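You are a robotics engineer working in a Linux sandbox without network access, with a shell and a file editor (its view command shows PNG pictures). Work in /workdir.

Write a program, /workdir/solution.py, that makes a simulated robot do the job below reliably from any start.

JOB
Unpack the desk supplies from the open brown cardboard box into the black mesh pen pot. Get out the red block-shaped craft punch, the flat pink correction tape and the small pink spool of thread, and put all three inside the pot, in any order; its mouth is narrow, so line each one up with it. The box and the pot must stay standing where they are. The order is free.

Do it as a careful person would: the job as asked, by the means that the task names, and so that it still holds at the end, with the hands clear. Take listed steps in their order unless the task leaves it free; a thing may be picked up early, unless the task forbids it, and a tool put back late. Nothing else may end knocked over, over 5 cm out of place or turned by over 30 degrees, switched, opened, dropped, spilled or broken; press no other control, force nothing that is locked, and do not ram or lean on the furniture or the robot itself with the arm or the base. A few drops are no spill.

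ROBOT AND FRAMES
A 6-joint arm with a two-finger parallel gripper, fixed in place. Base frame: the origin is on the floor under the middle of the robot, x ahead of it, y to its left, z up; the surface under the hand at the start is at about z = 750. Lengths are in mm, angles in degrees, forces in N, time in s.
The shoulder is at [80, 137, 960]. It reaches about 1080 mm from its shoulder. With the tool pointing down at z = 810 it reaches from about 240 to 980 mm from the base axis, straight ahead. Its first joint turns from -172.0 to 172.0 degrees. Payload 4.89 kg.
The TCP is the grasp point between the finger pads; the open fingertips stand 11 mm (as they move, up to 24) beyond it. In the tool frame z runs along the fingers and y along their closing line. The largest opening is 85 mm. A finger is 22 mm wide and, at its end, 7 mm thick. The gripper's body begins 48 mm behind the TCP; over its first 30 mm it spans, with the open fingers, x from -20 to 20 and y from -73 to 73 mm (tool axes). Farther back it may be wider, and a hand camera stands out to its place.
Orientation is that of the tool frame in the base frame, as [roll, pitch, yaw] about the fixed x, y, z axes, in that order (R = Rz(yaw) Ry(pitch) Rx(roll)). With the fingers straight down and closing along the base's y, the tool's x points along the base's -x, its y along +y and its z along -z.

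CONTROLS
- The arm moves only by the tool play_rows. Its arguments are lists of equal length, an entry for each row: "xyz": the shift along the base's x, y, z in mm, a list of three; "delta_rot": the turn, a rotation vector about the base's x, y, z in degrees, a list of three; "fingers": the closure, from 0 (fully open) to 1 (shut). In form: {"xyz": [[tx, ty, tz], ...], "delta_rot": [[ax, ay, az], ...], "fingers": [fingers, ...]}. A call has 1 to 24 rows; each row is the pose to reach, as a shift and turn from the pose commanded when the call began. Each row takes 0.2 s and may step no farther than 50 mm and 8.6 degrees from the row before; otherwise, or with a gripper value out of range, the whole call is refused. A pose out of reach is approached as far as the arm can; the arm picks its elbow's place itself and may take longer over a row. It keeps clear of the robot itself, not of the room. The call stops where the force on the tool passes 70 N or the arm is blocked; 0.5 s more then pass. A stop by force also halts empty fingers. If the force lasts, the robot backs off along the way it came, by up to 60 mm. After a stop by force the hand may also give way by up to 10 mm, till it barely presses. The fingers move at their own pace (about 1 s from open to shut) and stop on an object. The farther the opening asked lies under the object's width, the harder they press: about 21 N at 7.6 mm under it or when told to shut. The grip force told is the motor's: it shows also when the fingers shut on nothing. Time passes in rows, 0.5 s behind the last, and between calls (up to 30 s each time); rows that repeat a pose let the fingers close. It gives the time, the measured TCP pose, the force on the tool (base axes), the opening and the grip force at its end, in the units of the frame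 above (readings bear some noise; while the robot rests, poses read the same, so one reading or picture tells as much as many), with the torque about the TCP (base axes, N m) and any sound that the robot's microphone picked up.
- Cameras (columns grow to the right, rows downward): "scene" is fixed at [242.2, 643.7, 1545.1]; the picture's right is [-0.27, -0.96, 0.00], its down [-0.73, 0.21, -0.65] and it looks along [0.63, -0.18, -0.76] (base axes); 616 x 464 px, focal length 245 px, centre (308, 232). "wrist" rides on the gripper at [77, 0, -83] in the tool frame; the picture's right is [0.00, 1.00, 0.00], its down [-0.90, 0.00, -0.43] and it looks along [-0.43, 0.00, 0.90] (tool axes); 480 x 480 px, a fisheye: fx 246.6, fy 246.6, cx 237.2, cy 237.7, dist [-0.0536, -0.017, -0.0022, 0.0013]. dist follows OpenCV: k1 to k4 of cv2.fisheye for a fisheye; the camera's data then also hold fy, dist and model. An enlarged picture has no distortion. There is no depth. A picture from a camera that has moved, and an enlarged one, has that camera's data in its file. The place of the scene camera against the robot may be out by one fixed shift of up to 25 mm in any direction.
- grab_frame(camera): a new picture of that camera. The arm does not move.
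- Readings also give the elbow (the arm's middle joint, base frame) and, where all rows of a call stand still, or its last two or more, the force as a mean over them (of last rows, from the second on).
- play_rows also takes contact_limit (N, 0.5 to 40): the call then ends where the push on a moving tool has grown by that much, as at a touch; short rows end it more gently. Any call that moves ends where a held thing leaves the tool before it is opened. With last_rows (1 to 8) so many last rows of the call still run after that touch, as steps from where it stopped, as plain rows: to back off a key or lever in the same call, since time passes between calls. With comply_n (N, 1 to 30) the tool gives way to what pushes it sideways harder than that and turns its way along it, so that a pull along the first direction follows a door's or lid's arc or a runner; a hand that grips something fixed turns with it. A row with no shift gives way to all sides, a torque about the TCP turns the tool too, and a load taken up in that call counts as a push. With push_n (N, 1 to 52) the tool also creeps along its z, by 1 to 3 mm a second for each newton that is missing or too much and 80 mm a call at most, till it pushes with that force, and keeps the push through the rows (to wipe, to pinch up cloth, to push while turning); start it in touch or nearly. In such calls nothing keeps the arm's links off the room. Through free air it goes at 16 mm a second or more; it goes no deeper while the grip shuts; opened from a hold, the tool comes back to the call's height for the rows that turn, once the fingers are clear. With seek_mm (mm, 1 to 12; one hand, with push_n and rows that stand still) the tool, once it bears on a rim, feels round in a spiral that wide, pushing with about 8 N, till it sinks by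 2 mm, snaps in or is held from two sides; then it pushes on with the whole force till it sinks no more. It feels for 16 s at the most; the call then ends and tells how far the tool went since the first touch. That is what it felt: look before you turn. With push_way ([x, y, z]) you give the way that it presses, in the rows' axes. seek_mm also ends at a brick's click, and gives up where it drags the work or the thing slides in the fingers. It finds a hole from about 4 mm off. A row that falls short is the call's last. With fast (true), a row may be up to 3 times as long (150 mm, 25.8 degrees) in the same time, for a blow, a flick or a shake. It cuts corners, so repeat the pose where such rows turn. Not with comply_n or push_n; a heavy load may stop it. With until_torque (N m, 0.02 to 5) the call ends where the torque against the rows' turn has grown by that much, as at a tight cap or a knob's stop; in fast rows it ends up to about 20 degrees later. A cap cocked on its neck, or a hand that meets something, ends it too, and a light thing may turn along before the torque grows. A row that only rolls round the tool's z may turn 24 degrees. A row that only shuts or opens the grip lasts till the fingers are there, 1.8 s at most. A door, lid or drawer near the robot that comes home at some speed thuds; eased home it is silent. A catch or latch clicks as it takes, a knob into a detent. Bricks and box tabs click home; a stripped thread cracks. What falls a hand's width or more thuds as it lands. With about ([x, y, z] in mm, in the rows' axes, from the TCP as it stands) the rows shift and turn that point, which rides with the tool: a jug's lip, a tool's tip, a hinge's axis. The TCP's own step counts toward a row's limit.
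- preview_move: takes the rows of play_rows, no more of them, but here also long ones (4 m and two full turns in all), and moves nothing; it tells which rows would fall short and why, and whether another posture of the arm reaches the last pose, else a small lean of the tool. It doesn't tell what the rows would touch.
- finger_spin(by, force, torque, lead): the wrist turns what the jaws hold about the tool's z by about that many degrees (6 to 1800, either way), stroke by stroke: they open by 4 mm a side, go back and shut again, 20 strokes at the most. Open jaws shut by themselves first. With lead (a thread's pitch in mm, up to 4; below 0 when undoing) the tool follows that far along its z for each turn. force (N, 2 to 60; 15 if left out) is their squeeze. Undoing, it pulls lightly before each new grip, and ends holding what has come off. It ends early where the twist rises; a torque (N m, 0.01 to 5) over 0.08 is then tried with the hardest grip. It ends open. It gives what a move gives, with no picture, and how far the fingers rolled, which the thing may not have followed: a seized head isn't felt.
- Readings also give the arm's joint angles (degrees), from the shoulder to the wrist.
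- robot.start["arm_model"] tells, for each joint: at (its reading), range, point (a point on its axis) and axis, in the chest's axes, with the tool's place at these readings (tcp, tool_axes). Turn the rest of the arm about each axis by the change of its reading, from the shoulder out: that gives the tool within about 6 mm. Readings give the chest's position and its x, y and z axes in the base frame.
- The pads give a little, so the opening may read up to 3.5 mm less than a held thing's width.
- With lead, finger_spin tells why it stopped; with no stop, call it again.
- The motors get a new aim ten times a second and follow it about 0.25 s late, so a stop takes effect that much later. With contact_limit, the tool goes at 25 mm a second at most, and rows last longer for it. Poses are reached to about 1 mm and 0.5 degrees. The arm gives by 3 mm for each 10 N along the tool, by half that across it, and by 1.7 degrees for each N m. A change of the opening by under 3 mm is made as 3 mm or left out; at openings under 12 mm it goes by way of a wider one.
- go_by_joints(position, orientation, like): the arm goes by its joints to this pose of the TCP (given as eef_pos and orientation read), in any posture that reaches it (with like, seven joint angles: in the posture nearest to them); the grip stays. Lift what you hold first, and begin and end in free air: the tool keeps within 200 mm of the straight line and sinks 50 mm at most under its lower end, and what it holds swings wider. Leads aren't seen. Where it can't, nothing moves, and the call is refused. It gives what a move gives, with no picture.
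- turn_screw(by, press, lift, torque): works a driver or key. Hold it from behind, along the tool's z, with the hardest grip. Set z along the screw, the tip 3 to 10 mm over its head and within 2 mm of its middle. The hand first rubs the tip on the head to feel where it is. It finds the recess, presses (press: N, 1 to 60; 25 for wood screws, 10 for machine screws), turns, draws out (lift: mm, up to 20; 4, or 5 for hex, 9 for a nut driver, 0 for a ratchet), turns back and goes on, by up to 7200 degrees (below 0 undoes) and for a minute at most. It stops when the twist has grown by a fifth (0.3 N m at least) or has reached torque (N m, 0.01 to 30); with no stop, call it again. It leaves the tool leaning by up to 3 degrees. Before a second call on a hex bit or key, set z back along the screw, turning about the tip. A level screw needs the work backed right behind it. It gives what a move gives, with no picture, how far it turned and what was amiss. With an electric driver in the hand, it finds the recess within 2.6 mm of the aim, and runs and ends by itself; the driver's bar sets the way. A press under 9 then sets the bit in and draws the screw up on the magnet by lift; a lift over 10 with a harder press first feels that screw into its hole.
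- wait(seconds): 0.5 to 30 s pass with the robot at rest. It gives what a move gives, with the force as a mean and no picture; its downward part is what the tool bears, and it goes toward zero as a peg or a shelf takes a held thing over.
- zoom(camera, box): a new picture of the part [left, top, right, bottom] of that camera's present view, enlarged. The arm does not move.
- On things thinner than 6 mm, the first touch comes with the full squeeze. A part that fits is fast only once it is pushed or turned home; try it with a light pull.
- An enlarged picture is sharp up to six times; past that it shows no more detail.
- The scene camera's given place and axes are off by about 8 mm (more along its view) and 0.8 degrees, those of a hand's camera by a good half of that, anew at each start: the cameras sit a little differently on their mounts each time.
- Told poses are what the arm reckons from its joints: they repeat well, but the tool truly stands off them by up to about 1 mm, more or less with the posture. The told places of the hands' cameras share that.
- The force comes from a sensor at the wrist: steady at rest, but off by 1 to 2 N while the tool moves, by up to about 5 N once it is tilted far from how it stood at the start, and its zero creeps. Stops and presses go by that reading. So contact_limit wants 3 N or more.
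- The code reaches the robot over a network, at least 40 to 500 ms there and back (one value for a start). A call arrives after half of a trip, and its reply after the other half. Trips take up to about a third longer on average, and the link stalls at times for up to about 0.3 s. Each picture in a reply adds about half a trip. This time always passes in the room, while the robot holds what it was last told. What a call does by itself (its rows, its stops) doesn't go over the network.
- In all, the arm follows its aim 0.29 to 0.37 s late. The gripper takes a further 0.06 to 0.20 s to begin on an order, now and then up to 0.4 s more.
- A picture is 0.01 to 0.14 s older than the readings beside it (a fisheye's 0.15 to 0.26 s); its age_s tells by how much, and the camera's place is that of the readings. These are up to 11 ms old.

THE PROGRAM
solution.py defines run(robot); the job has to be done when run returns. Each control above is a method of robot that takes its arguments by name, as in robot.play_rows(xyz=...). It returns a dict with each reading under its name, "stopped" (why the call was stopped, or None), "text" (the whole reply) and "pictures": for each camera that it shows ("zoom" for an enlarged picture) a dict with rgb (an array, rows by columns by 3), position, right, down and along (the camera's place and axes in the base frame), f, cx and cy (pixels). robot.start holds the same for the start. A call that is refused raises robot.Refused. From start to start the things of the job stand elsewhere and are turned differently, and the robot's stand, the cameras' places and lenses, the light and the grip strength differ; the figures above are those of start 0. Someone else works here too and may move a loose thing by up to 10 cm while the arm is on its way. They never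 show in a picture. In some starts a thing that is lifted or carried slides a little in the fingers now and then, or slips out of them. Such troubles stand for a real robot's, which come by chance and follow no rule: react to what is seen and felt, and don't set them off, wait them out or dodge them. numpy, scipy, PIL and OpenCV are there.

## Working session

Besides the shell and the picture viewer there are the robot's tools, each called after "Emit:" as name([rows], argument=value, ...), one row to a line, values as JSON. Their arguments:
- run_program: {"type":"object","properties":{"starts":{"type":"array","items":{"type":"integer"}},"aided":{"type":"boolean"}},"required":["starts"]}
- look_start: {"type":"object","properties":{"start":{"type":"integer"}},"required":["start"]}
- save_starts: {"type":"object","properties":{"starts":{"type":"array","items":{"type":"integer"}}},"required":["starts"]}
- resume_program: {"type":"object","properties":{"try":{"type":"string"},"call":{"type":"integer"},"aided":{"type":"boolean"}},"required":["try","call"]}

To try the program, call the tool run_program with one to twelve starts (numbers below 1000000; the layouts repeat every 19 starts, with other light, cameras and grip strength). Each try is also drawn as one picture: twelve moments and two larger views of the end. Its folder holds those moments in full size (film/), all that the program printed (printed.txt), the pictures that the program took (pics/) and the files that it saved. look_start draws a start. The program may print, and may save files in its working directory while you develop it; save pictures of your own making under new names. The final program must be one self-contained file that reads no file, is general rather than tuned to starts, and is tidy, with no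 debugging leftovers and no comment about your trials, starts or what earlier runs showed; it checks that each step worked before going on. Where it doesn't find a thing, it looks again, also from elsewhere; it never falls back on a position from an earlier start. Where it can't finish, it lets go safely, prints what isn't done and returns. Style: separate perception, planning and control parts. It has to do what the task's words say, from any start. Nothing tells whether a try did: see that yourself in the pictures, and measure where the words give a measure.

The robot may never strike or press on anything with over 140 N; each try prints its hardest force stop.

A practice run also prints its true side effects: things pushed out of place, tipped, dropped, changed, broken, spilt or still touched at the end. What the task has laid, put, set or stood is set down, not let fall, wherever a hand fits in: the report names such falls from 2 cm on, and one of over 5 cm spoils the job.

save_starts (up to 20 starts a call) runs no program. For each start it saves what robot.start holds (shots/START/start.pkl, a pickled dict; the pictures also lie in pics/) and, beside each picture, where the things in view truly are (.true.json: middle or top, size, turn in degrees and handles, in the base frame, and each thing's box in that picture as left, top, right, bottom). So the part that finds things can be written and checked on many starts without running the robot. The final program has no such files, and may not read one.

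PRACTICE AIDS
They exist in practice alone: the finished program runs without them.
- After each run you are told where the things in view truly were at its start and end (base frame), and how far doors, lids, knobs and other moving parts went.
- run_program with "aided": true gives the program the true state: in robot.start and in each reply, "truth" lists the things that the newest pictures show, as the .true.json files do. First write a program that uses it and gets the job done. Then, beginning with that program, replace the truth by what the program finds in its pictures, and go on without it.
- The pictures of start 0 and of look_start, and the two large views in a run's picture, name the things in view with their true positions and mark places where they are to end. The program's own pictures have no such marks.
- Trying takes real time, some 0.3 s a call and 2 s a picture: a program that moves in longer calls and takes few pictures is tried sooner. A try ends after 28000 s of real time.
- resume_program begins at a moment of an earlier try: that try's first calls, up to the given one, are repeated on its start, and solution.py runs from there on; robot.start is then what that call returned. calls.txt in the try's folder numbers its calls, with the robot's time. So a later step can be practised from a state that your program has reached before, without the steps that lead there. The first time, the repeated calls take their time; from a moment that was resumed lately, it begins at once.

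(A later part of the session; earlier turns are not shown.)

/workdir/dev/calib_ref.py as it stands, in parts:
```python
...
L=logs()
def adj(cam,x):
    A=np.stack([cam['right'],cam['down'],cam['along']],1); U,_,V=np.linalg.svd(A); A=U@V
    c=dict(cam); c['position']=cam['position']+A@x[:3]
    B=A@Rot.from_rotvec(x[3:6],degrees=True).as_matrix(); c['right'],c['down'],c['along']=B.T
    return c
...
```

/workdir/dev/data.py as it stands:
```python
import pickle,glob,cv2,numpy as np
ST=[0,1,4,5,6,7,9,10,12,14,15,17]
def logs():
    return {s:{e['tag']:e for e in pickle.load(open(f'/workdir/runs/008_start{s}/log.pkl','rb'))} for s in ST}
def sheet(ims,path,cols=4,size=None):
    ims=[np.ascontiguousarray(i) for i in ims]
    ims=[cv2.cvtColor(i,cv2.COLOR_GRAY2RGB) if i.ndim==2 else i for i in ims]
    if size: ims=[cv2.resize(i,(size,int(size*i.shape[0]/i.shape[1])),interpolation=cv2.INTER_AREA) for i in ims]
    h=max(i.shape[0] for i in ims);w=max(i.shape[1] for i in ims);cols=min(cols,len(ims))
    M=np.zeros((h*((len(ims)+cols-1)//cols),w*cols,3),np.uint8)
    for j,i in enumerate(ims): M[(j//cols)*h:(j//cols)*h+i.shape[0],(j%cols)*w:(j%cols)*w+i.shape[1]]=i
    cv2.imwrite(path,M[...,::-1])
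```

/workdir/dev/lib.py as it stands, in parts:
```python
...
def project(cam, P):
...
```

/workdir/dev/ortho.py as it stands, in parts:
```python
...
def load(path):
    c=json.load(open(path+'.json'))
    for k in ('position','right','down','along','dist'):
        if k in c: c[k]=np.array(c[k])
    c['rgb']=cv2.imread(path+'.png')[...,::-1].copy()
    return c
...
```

View /tmp/a.png

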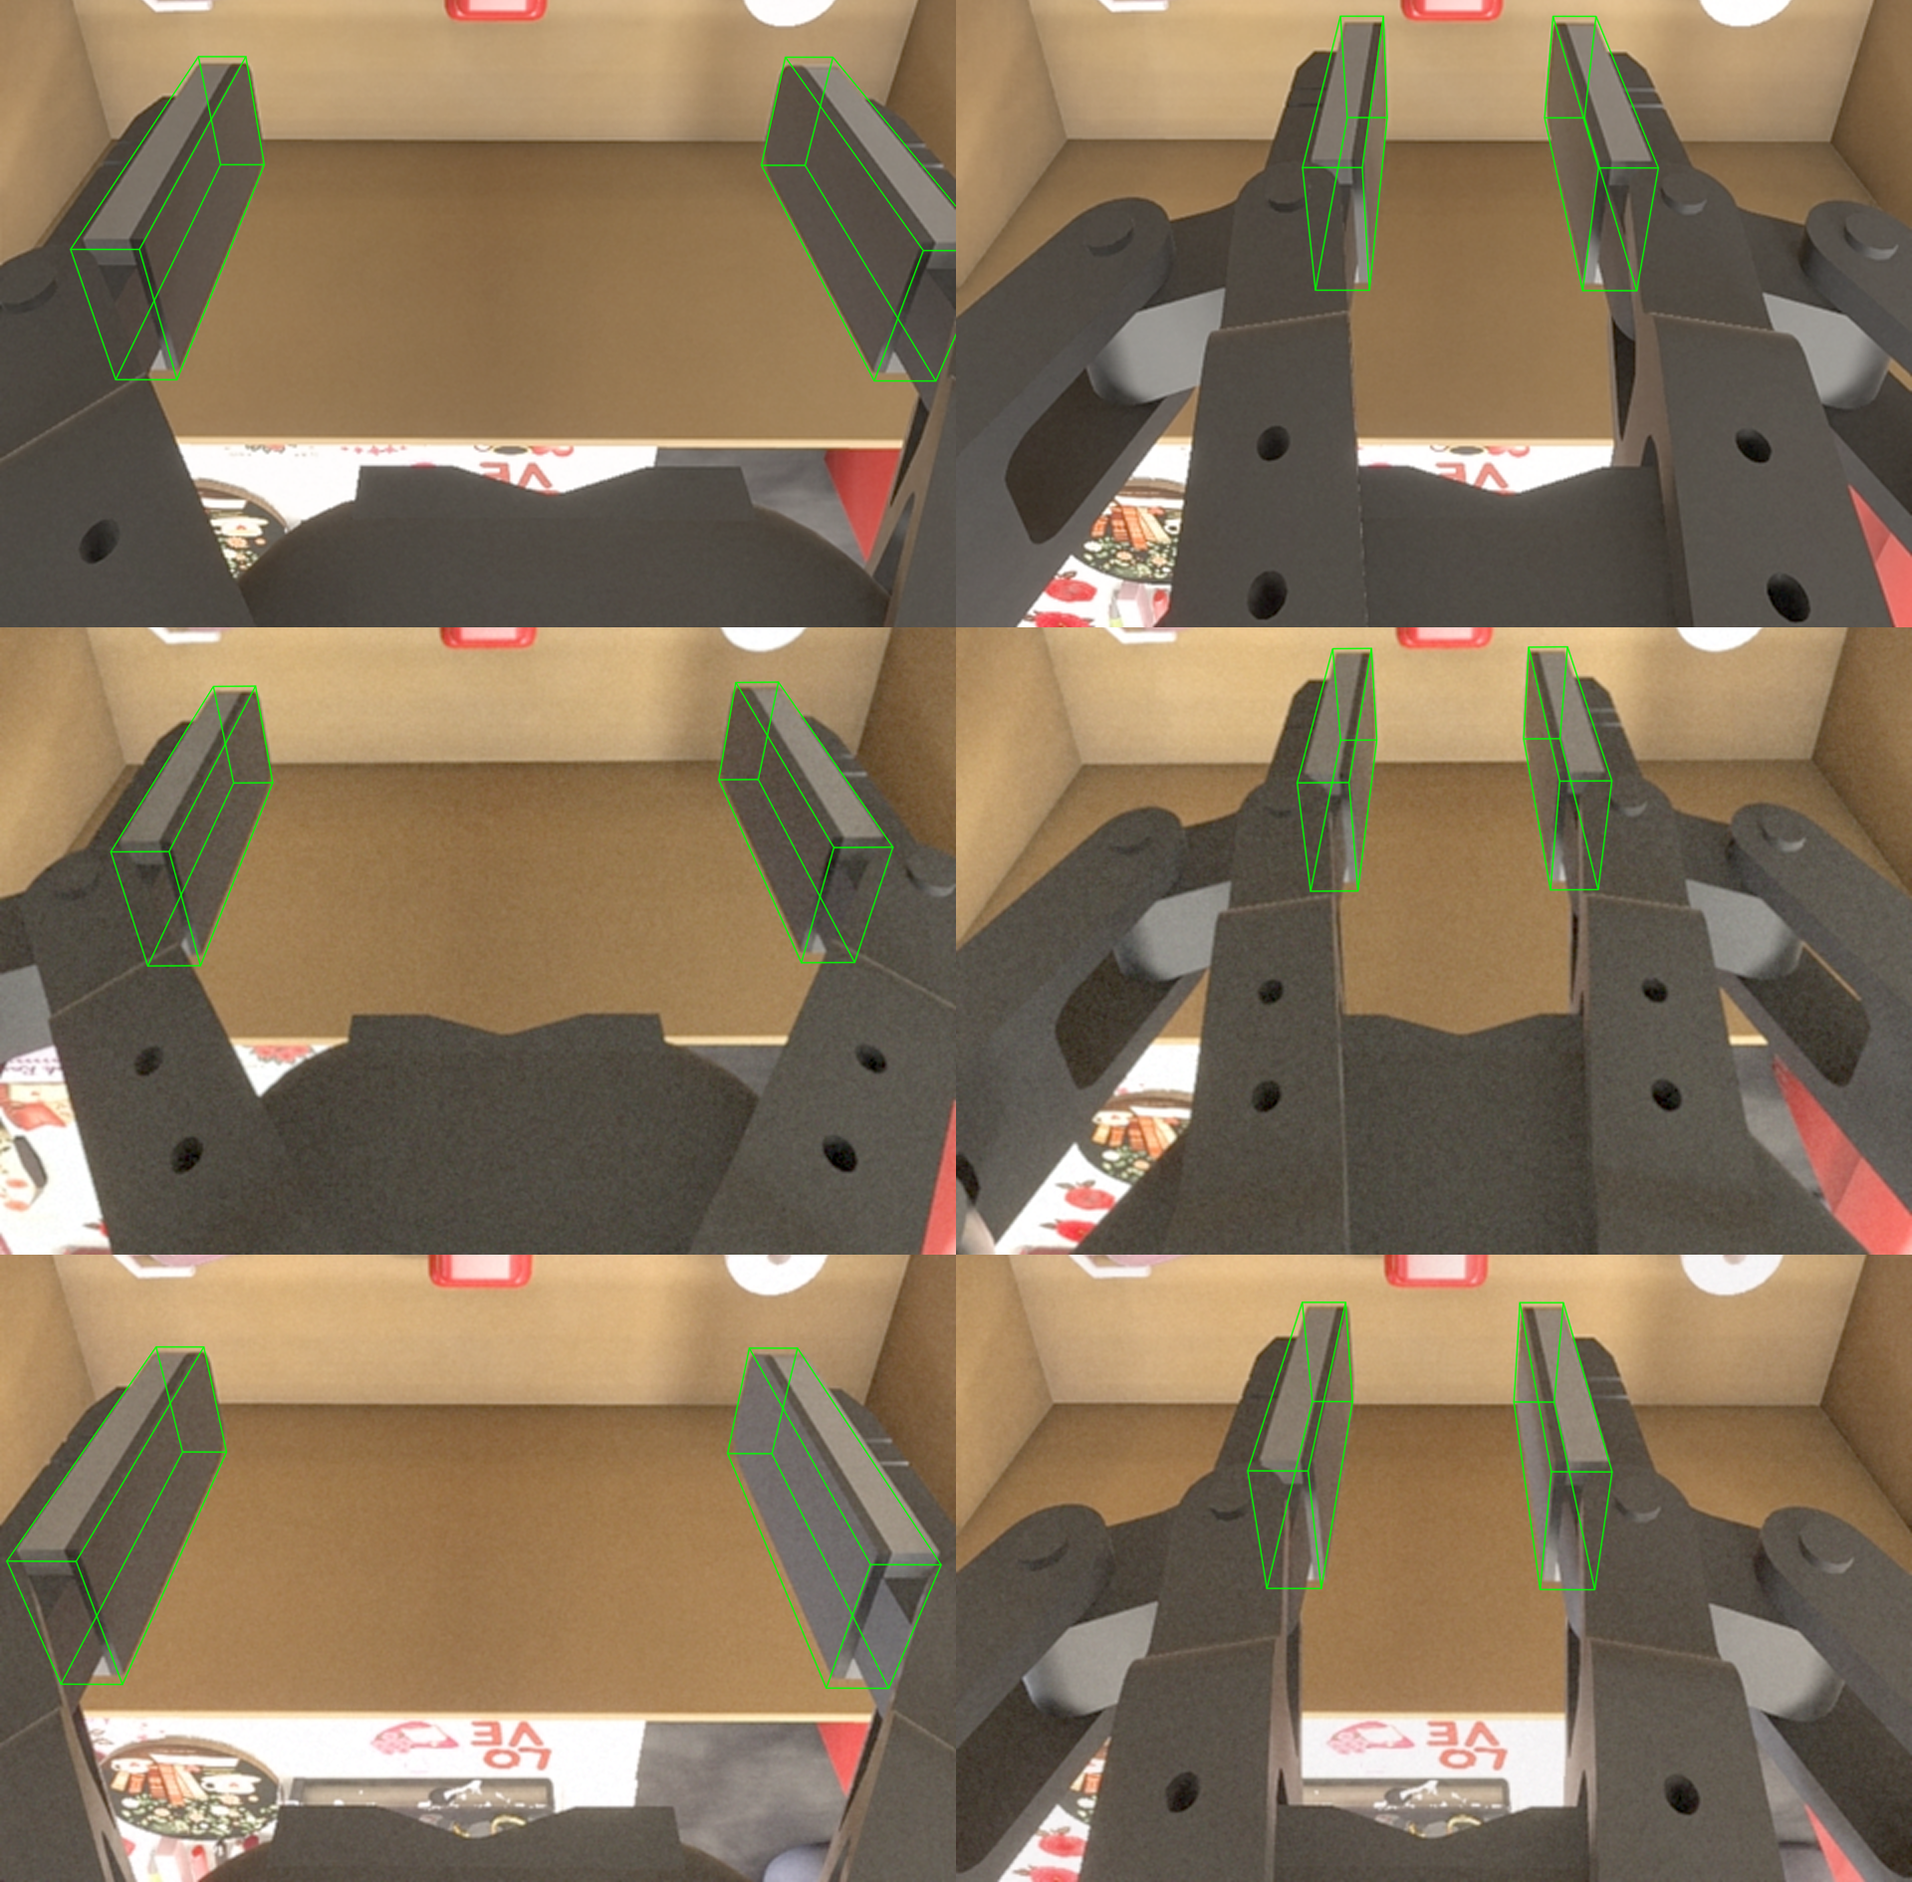

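```bash
cd /workdir/dev; cat > meas.py <<'EOF'
from calib_ref import *
from ortho import load
import glob
ref=pickle.load(open('ref.pkl','rb'))
def orth(cam,c,z,yaw=0,half=45,s=7,gamma=.7):
    a=np.arange(-half,half,1/s); A,B=np.meshgrid(a,-a)
    ex=np.array([np.cos(np.radians(yaw)),np.sin(np.radians(yaw))]); ey=np.array([-ex[1],ex[0]])
    xy=np.array(c)+A[...,None]*ex+B[...,None]*ey
    P=np.dstack([xy,0*A+z])
    uv=project(cam,P.reshape(-1,3)).reshape(A.shape+(2,)).astype(np.float32)
    im=cv2.remap(cam['rgb'],uv[...,0],uv[...,1],cv2.INTER_CUBIC)
    im=(255*(im/255.)**gamma).astype(np.uint8)
    for t in range(-half,half,5):
        for u in range(-half,half,5):
            cv2.circle(im,(int((t+half)*s),int((u+half)*s)),1 if (t%10==0 and u%10==0) else 0,(0,0,255) if t==0 or u==0 else (0,255,255),-1)
    return im
if __name__=='__main__':
    z0=sorted(glob.glob('../runs/007_start0/pics/*zoom.png')); z6=sorted(glob.glob('../runs/006_start0/pics/*zoom.png'))
    c=lambda f: adj(load(f[:-4]),ref[0])
    print(c(z0[4])['position'],c(z6[0])['position'],c(z0[0])['position'])
    o=[orth(c(z0[4]),(640,110),761,-67),orth(c(z6[0]),(639.3,109.5),761,-67),orth(adj(L[0]['pot']['cam'],ref[0]),(730,-64),846.5,gamma=.45),
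       orth(c(z0[0]),(640,200),778),orth(adj(L[6]['pot']['cam'],ref[6]),(626,-298),757,gamma=.45),orth(adj(L[6]['potnear']['cam'],ref[6]),(626,-298),846.5,gamma=.45)]
    sheet(o,'/tmp/a.png',3)
EOF
python3 meas.py
```

```text
[654.00035364  88.98857627 932.50531624] [606.33108376 173.56696331 859.72816888] [567.19419004 194.53896466 920.93126295]
```

View /tmp/a.png

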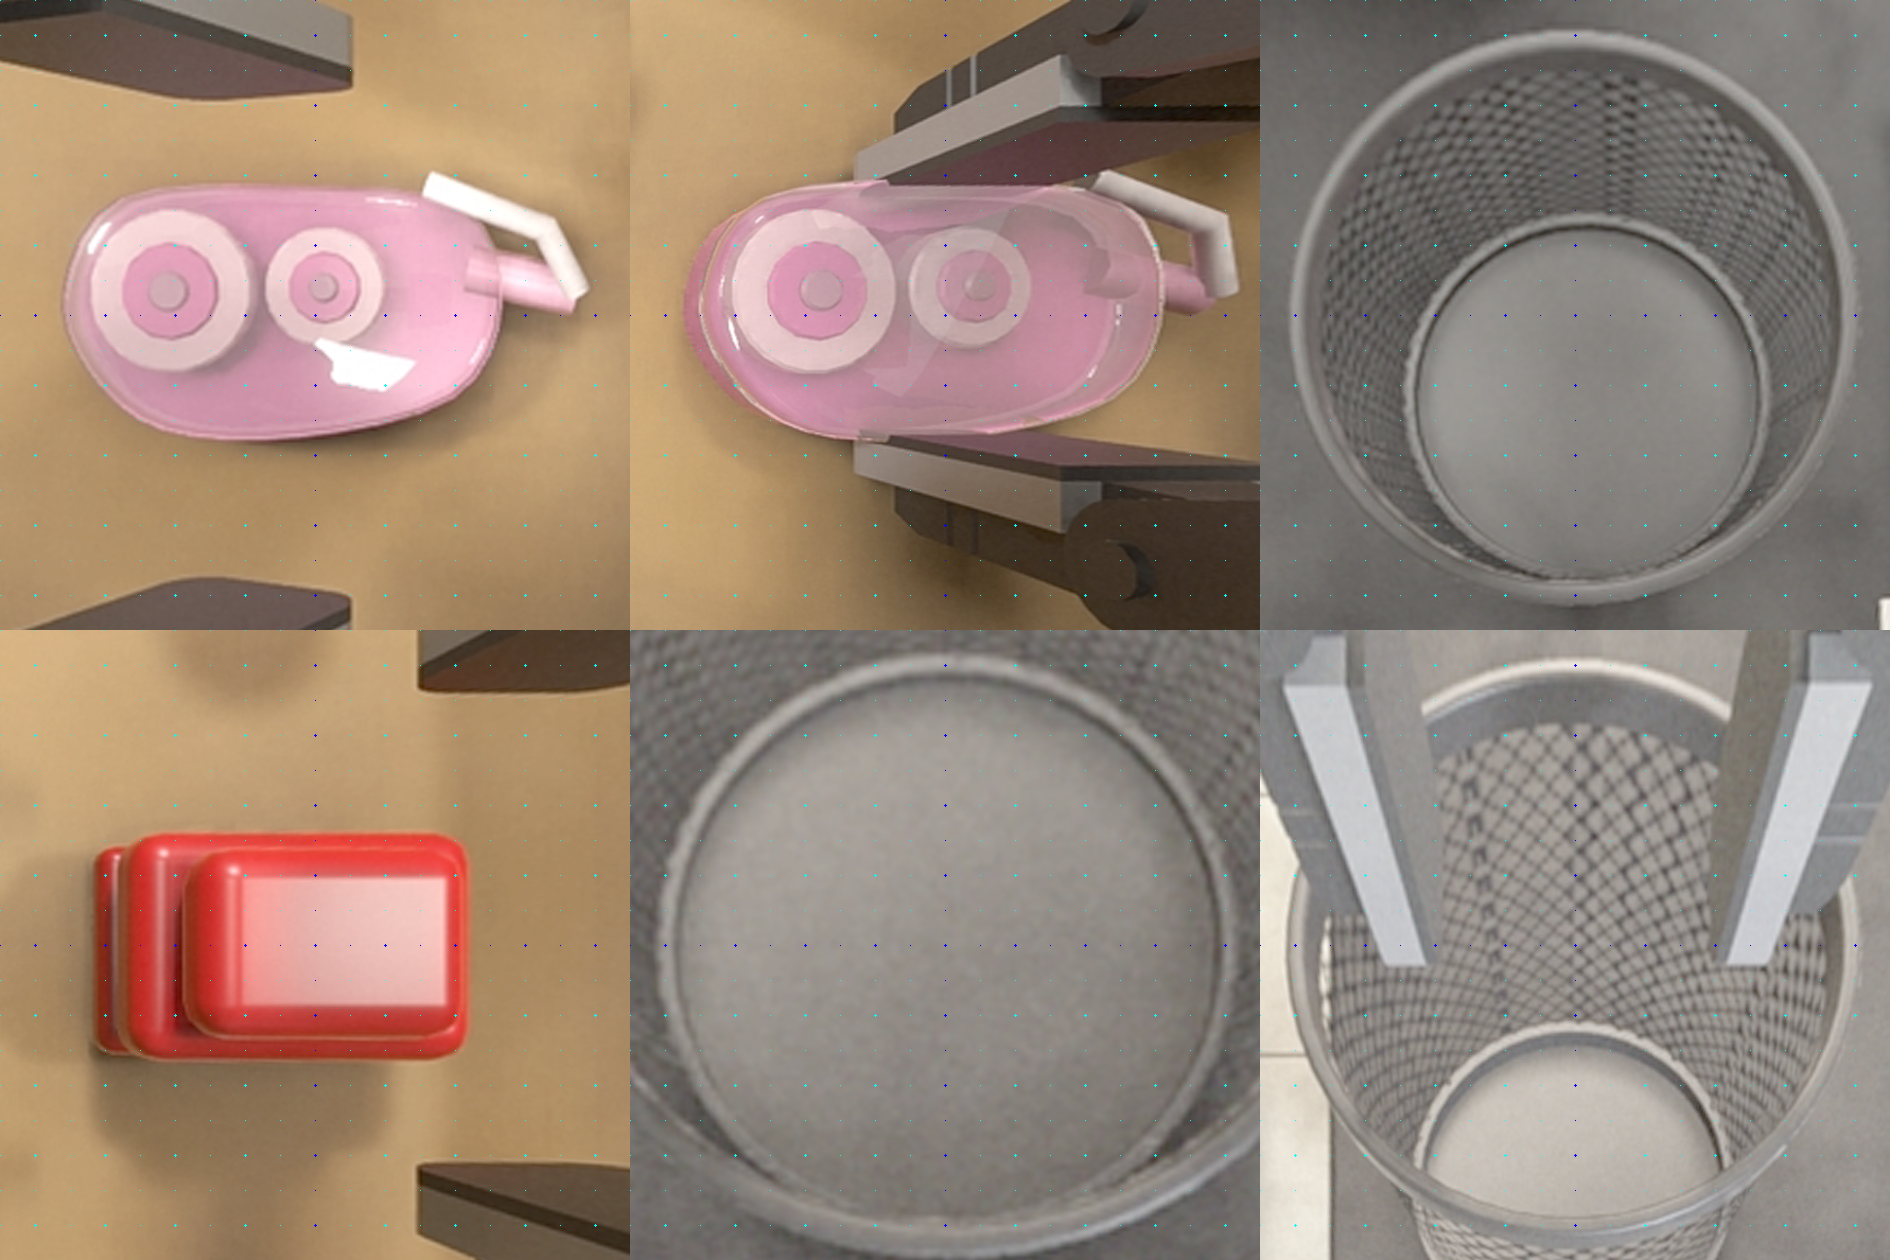

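```bash
cd /workdir && ls -la . dev runs && cat dev/lib.py dev/data.py dev/calib_ref.py dev/e5.py
```

```text
.:
total 32
drwxr-xr-x  7 agent agent 4096 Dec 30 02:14 .
drwxr-xr-x 22 root  root  4096 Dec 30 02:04 ..
drwxr-xr-x  2 agent agent 4096 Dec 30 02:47 dev
drwxr-xr-x  2 agent agent 4096 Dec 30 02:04 pics
drwxr-xr-x 23 agent agent 4096 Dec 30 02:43 runs
drwxr-xr-x 21 agent agent 4096 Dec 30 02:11 shots
-rw-r--r--  1 agent agent 3455 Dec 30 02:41 solution.py
drwxr-xr-x  3 agent agent 4096 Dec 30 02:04 start0

dev:
total 72
drwxr-xr-x 2 agent agent 4096 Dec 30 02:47 .
drwxr-xr-x 7 agent agent 4096 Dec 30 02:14 ..
-rw-r--r-- 1 agent agent 3042 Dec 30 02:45 calib_ref.py
-rw-r--r-- 1 agent agent  910 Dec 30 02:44 col.py
-rw-r--r-- 1 agent agent  761 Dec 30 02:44 data.py
-rw-r--r-- 1 agent agent 1523 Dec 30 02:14 e1.py
-rw-r--r-- 1 agent agent 1318 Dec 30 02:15 e2.py
-rw-r--r-- 1 agent agent  559 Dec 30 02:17 e3.py
-rw-r--r-- 1 agent agent 1838 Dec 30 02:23 e4.py
-rw-r--r-- 1 agent agent 2632 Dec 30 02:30 e5.py
-rw-r--r-- 1 agent agent 1205 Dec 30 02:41 e6.py
-rw-r--r-- 1 agent agent 2250 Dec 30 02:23 lib.py
-rw-r--r-- 1 agent agent 1384 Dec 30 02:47 meas.py
-rw-r--r-- 1 agent agent  541 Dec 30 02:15 mont.py
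-rw-r--r-- 1 agent agent 1269 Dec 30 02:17 ortho.py
-rw-r--r-- 1 agent agent 1075 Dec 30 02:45 ov.py
-rw-r--r-- 1 agent agent  941 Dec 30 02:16 prof.py
-rw-r--r-- 1 agent agent 1274 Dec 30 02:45 ref.pkl

runs:
total 92
drwxr-xr-x 23 agent agent 4096 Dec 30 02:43 .
drwxr-xr-x  7 agent agent 4096 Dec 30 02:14 ..
drwxr-xr-x  4 agent agent 4096 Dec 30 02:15 002_start2
drwxr-xr-x  4 agent agent 4096 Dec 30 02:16 003_start2
drwxr-xr-x  4 agent agent 4096 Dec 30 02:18 004_start2
drwxr-xr-x  4 agent agent 4096 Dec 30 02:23 005_start2
drwxr-xr-x  4 agent agent 4096 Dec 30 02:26 006_start0
drwxr-xr-x  4 agent agent 4096 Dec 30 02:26 006_start1
drwxr-xr-x  4 agent agent 4096 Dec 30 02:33 007_start0
drwxr-xr-x  4 agent agent 4096 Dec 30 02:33 007_start1
drwxr-xr-x  4 agent agent 4096 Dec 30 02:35 007_start3
drwxr-xr-x  4 agent agent 4096 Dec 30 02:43 008_start0
drwxr-xr-x  4 agent agent 4096 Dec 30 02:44 008_start1
drwxr-xr-x  4 agent agent 4096 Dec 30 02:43 008_start10
drwxr-xr-x  4 agent agent 4096 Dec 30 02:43 008_start12
drwxr-xr-x  4 agent agent 4096 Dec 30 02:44 008_start14
drwxr-xr-x  4 agent agent 4096 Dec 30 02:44 008_start15
drwxr-xr-x  4 agent agent 4096 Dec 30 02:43 008_start17
drwxr-xr-x  4 agent agent 4096 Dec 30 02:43 008_start4
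drwxr-xr-x  4 agent agent 4096 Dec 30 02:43 008_start5
drwxr-xr-x  4 agent agent 4096 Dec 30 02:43 008_start6
drwxr-xr-x  4 agent agent 4096 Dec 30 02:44 008_start7
drwxr-xr-x  4 agent agent 4096 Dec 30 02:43 008_start9
import numpy as np, cv2, pickle, json
from scipy.spatial.transform import Rotation as Rot

def rot_of(r):
    return Rot.from_euler('xyz', r['orientation'], degrees=True)

def down(cam_dir_deg, tilt=0.0):
    """tool pointing down, its x (camera side) toward cam_dir_deg; tilt>0 turns the fingers toward the camera side"""
    return Rot.from_euler('z', cam_dir_deg, degrees=True) * Rot.from_euler('x', 180, degrees=True) * Rot.from_euler('y', tilt, degrees=True)

class Arm:
    def __init__(s, robot):
        s.r = robot; s.last = robot.start
        s.p = np.array(robot.start['eef_pos'], float); s.R = rot_of(robot.start); s.f = 0.0
    def move(s, p=None, R=None, f=None, step=40, astep=8, hold=0, **kw):
        p = s.p if p is None else np.array(p, float); R = s.R if R is None else R
        if f is not None: s.f = f
        d = p - s.p; rv = (R * s.R.inv()).as_rotvec(degrees=True)
        n = max(1, int(np.ceil(max(np.linalg.norm(d)/step, np.linalg.norm(rv)/astep))))
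        while n > 0:
            k = min(n, 24 - hold)
            d = p - s.p; rv = (R * s.R.inv()).as_rotvec(degrees=True)
            ts = [(i+1)/n for i in range(k)]; ts += [ts[-1]]*hold
            out = s.r.play_rows(xyz=[(d*t).tolist() for t in ts], delta_rot=[(rv*t).tolist() for t in ts], fingers=[s.f]*len(ts), **kw)
            s.last = out
            if out['stopped']:
                print('STOP', out['stopped'], out['eef_pos'], out['contact_force'], out.get('heard')); s.p = np.array(out['eef_pos'], float); s.R = rot_of(out); return out
            s.p = s.p + d*ts[-1]; s.R = Rot.from_rotvec(rv*ts[-1], degrees=True)*s.R
            n -= k
        return out

def project(cam, P):
    P = np.atleast_2d(P) - cam['position']
    x, y, z = P@cam['right'], P@cam['down'], P@cam['along']
    if cam.get('model') == 'fisheye':
        r = np.hypot(x, y); th = np.arctan2(r, z); k = cam['dist']
        td = th*(1+k[0]*th**2+k[1]*th**4+k[2]*th**6+k[3]*th**8)
        s = td/np.maximum(r, 1e-9)
        return np.stack([cam['cx']+cam['f']*x*s, cam['cy']+cam['fy']*y*s], -1)
    return np.stack([cam['cx']+cam['f']*x/z, cam['cy']+cam['f']*y/z], -1)

def truth(r):
    return {t['name']: t for t in r['truth']} if isinstance(r['truth'], list) else r['truth']
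import pickle,glob,cv2,numpy as np
ST=[0,1,4,5,6,7,9,10,12,14,15,17]
def logs():
    return {s:{e['tag']:e for e in pickle.load(open(f'/workdir/runs/008_start{s}/log.pkl','rb'))} for s in ST}
def sheet(ims,path,cols=4,size=None):
    ims=[np.ascontiguousarray(i) for i in ims]
    ims=[cv2.cvtColor(i,cv2.COLOR_GRAY2RGB) if i.ndim==2 else i for i in ims]
    if size: ims=[cv2.resize(i,(size,int(size*i.shape[0]/i.shape[1])),interpolation=cv2.INTER_AREA) for i in ims]
    h=max(i.shape[0] for i in ims);w=max(i.shape[1] for i in ims);cols=min(cols,len(ims))
    M=np.zeros((h*((len(ims)+cols-1)//cols),w*cols,3),np.uint8)
    for j,i in enumerate(ims): M[(j//cols)*h:(j//cols)*h+i.shape[0],(j%cols)*w:(j%cols)*w+i.shape[1]]=i
    cv2.imwrite(path,M[...,::-1])
from data import *; from lib import *
from scipy.optimize import least_squares
from scipy.ndimage import map_coordinates
L=logs()
def adj(cam,x):
    A=np.stack([cam['right'],cam['down'],cam['along']],1); U,_,V=np.linalg.svd(A); A=U@V
    c=dict(cam); c['position']=cam['position']+A@x[:3]
    B=A@Rot.from_rotvec(x[3:6],degrees=True).as_matrix(); c['right'],c['down'],c['along']=B.T
    return c
def box_edges(b,d):
    ox,oy,oz,ix,iy,iz=d; E=[]
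    for hx,hy,z,k in ((ox,oy,oz,'o'),(ix,iy,iz,'i')):
        C=[np.array([b[0]+sx*hx,b[1]+sy*hy,z]) for sx,sy in ((1,1),(-1,1),(-1,-1),(1,-1))]
        E+=[(C[i],C[(i+1)%4],k) for i in range(4)]
    return E
def samples(E,n=24):
    t=np.linspace(.08,.92,n)[:,None]
    return np.vstack([a+(b-a)*t for a,b,k in E]),np.vstack([np.tile((b-a)/np.linalg.norm(b-a),(n,1)) for a,b,k in E]),np.repeat([k=='o' for a,b,k in E],n)
def search(img,u,nrm,r):
    s=np.arange(-r-1,r+1.01,.25)
    q=u[:,None]+nrm[:,None]*s[None,:,None]
    v=map_coordinates(img,[q[...,1],q[...,0]],order=3,mode='nearest')
    g=np.abs(v[:,8:]-v[:,:-8]); j=g.argmax(1)
    w=np.where((np.abs(np.arange(g.shape[1])[None]-j[:,None])<=6),np.maximum(g-.5*g.max(1,keepdims=True),0),0)+1e-12
    off=(w*s[4:-4]).sum(1)/w.sum(1)
    return u+nrm*off[:,None],g.max(1)
if __name__=='__main__':
  res={}
  d0=np.array([95.5,155.5,866,92.5,152.5,753])
  for s in ST:
    b=[t for t in L[s]['box']['truth'] if t['name']=='craft punch'][0]['centre']
    x=np.r_[np.zeros(6),0,0]
    def dims(x): return d0+np.array([x[6],x[6],0,x[7],x[7],0])
    for r in (12,6,3,2):
        obs=[]
        for tag in ('box','items','items90','items270','fingers85','fingers30'):
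            cam=L[s][tag]['cam']; c=adj(cam,x)
            f=cv2.GaussianBlur(cam['rgb'].astype(np.float32),(0,0),.7)
            card=np.clip((f[...,1]-f[...,2])/(f[...,0]+20),0,.3)/.3; lum=np.log(f.sum(2)+10)
            P,D,outer=samples(box_edges(b,dims(x)))
            u=project(c,P); t=project(c,P+D)-u; t/=np.linalg.norm(t,axis=1)[:,None]; n=np.c_[-t[:,1],t[:,0]]
            ok=(u>8).all(1)&(u<472).all(1)&((P-c['position'])@c['along']>20)
            # outer edges only where they are the silhouette, floor edges only where not hidden
            rel=c['position'][:2]-b[:2]; isx=np.abs(D[:,0])<.5
            side=np.where(isx,np.sign(P[:,0]-b[0])*rel[0]-95,np.sign(P[:,1]-b[1])*rel[1]-155)
            ok&=side<-5
            q1,g1=search(lum,u,n,r); q2,g2=search(card,u,n,r)
            q=np.where(outer[:,None],q2,q1); ok&=np.where(outer,g2>.25,(g1>.04)&(g1<.7))
            ok&=map_coordinates(f.sum(2),[u[:,1],u[:,0]],order=1)>130
            obs.append((cam,ok,q[ok],n[ok]))
        def fun(x):
            P=samples(box_edges(b,dims(x)))[0]
            return np.r_[np.concatenate([((project(adj(cam,x),P[ok])-q)*n).sum(1) for cam,ok,q,n in obs]),x[:3]/20,x[3:6]/2]
        o=least_squares(fun,x,loss='cauchy',f_scale=max(.4,r/6)); x=o.x
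    res[s]=x; print(s,x.round(2),np.median(np.abs(o.fun)).round(2),len(o.fun))
  pickle.dump(res,open('ref.pkl','wb'))
def F(w): return float(np.clip(1-w/85.,0,1))
def show(robot,tag='',names=('correction tape','craft punch','thread spool','pen pot','sachets stock box'),zoom=True):
    g=robot.zoom(camera='wrist',box=[130,150,350,370]) if zoom else robot.grab_frame(camera='wrist'); T=truth(g)
    print('  ',tag,' | '.join(f"{n[:4]} {[int(v) for v in T[n]['centre']]} y{T[n]['yaw']:.0f} t{T[n]['tilt']}" for n in names if n in T))
    return T
def pick(robot,a,name,xy,dz,dyaw,w,tilt=0,along=0):
  for k in range(3):
    a.move([*xy,930],f=F(w+14))
    t=show(robot,'far',zoom=False)[name]
    for j in range(3):
        xy=np.array(t['centre'][:2])
        yaw=(t['yaw']+270+dyaw)%360
        R=down(yaw,tilt); z=R.apply([0,0,1])
        g=np.array([*(xy+along*np.array([np.cos(np.radians(yaw)),np.sin(np.radians(yaw))])),t['foot_top_z'][0]+dz])
        p=g-z*(23-7)
        a.move([p[0],p[1],930],R)
        a.move(p+[0,0,50],step=20)
        t2=show(robot,'near').get(name,t)
        if np.linalg.norm(np.array(t2['centre'])-t['centre'])<2: break
        print('MOVED',name,t['centre'],t2['centre']); t=t2
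        a.move([p[0],p[1],930])
    o=a.move(p,step=5,contact_limit=4)
    if o['stopped']: continue
    o=a.move(f=1,hold=2); print(name,'grip',o['grip_width'],o['gripper_force'],o['contact_force'],o['eef_pos'],o['t'])
    o=a.move([p[0],p[1],930],step=20,hold=2); print('lift',o['grip_width'],o['t'])
    if o['grip_width']>10: break
  return o['grip_width'], R.inv().apply(g-p)
def place(robot,a,xy,yaw,held,z,tilt=0,ox=0):
    w,g=held
    o=a.move([*xy,930],down(yaw,tilt))
    xy=show(robot,'over')['pen pot']['centre'][:2]
    off=a.R.apply(g)+[ox,0,0]
    a.move(np.array([*xy,885])-off)
    o=a.move(np.array([*xy,z])-off,step=4,contact_limit=3); print('down',o['eef_pos'],o['contact_force'],o['grip_width'])
    show(robot,'in')
    o=a.move(f=F(w+4.5),hold=4); print('open',o['grip_width'],o.get('heard'))
    a.move(a.p+[0,0,70],step=10)
    a.move([*xy,915],down(yaw))
    show(robot,'out')
def run(robot):
    a = Arm(robot)
    T=truth(robot.start)
    c=T['pen pot']['centre'][:2]; b=np.array(T['craft punch']['centre'][:2])
    a.move([*b,930],down(180))
    w=pick(robot,a,'craft punch',b,21,0,34)
    place(robot,a,c,180,w,816.5)
    w=pick(robot,a,'correction tape',b-[0,90],12,113,36,tilt=25,along=1)
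    place(robot,a,c,180,w,817)
    w=pick(robot,a,'thread spool',b+[0,85],26,-90,28,tilt=45)
    place(robot,a,c,180,w,825,tilt=-25)
    robot.zoom(camera='scene',box=[int(v) for v in np.r_[project(robot.start['pictures']['scene'],[*c,800])[0]-[40,30],project(robot.start['pictures']['scene'],[*c,800])[0]+[40,30]]])
```

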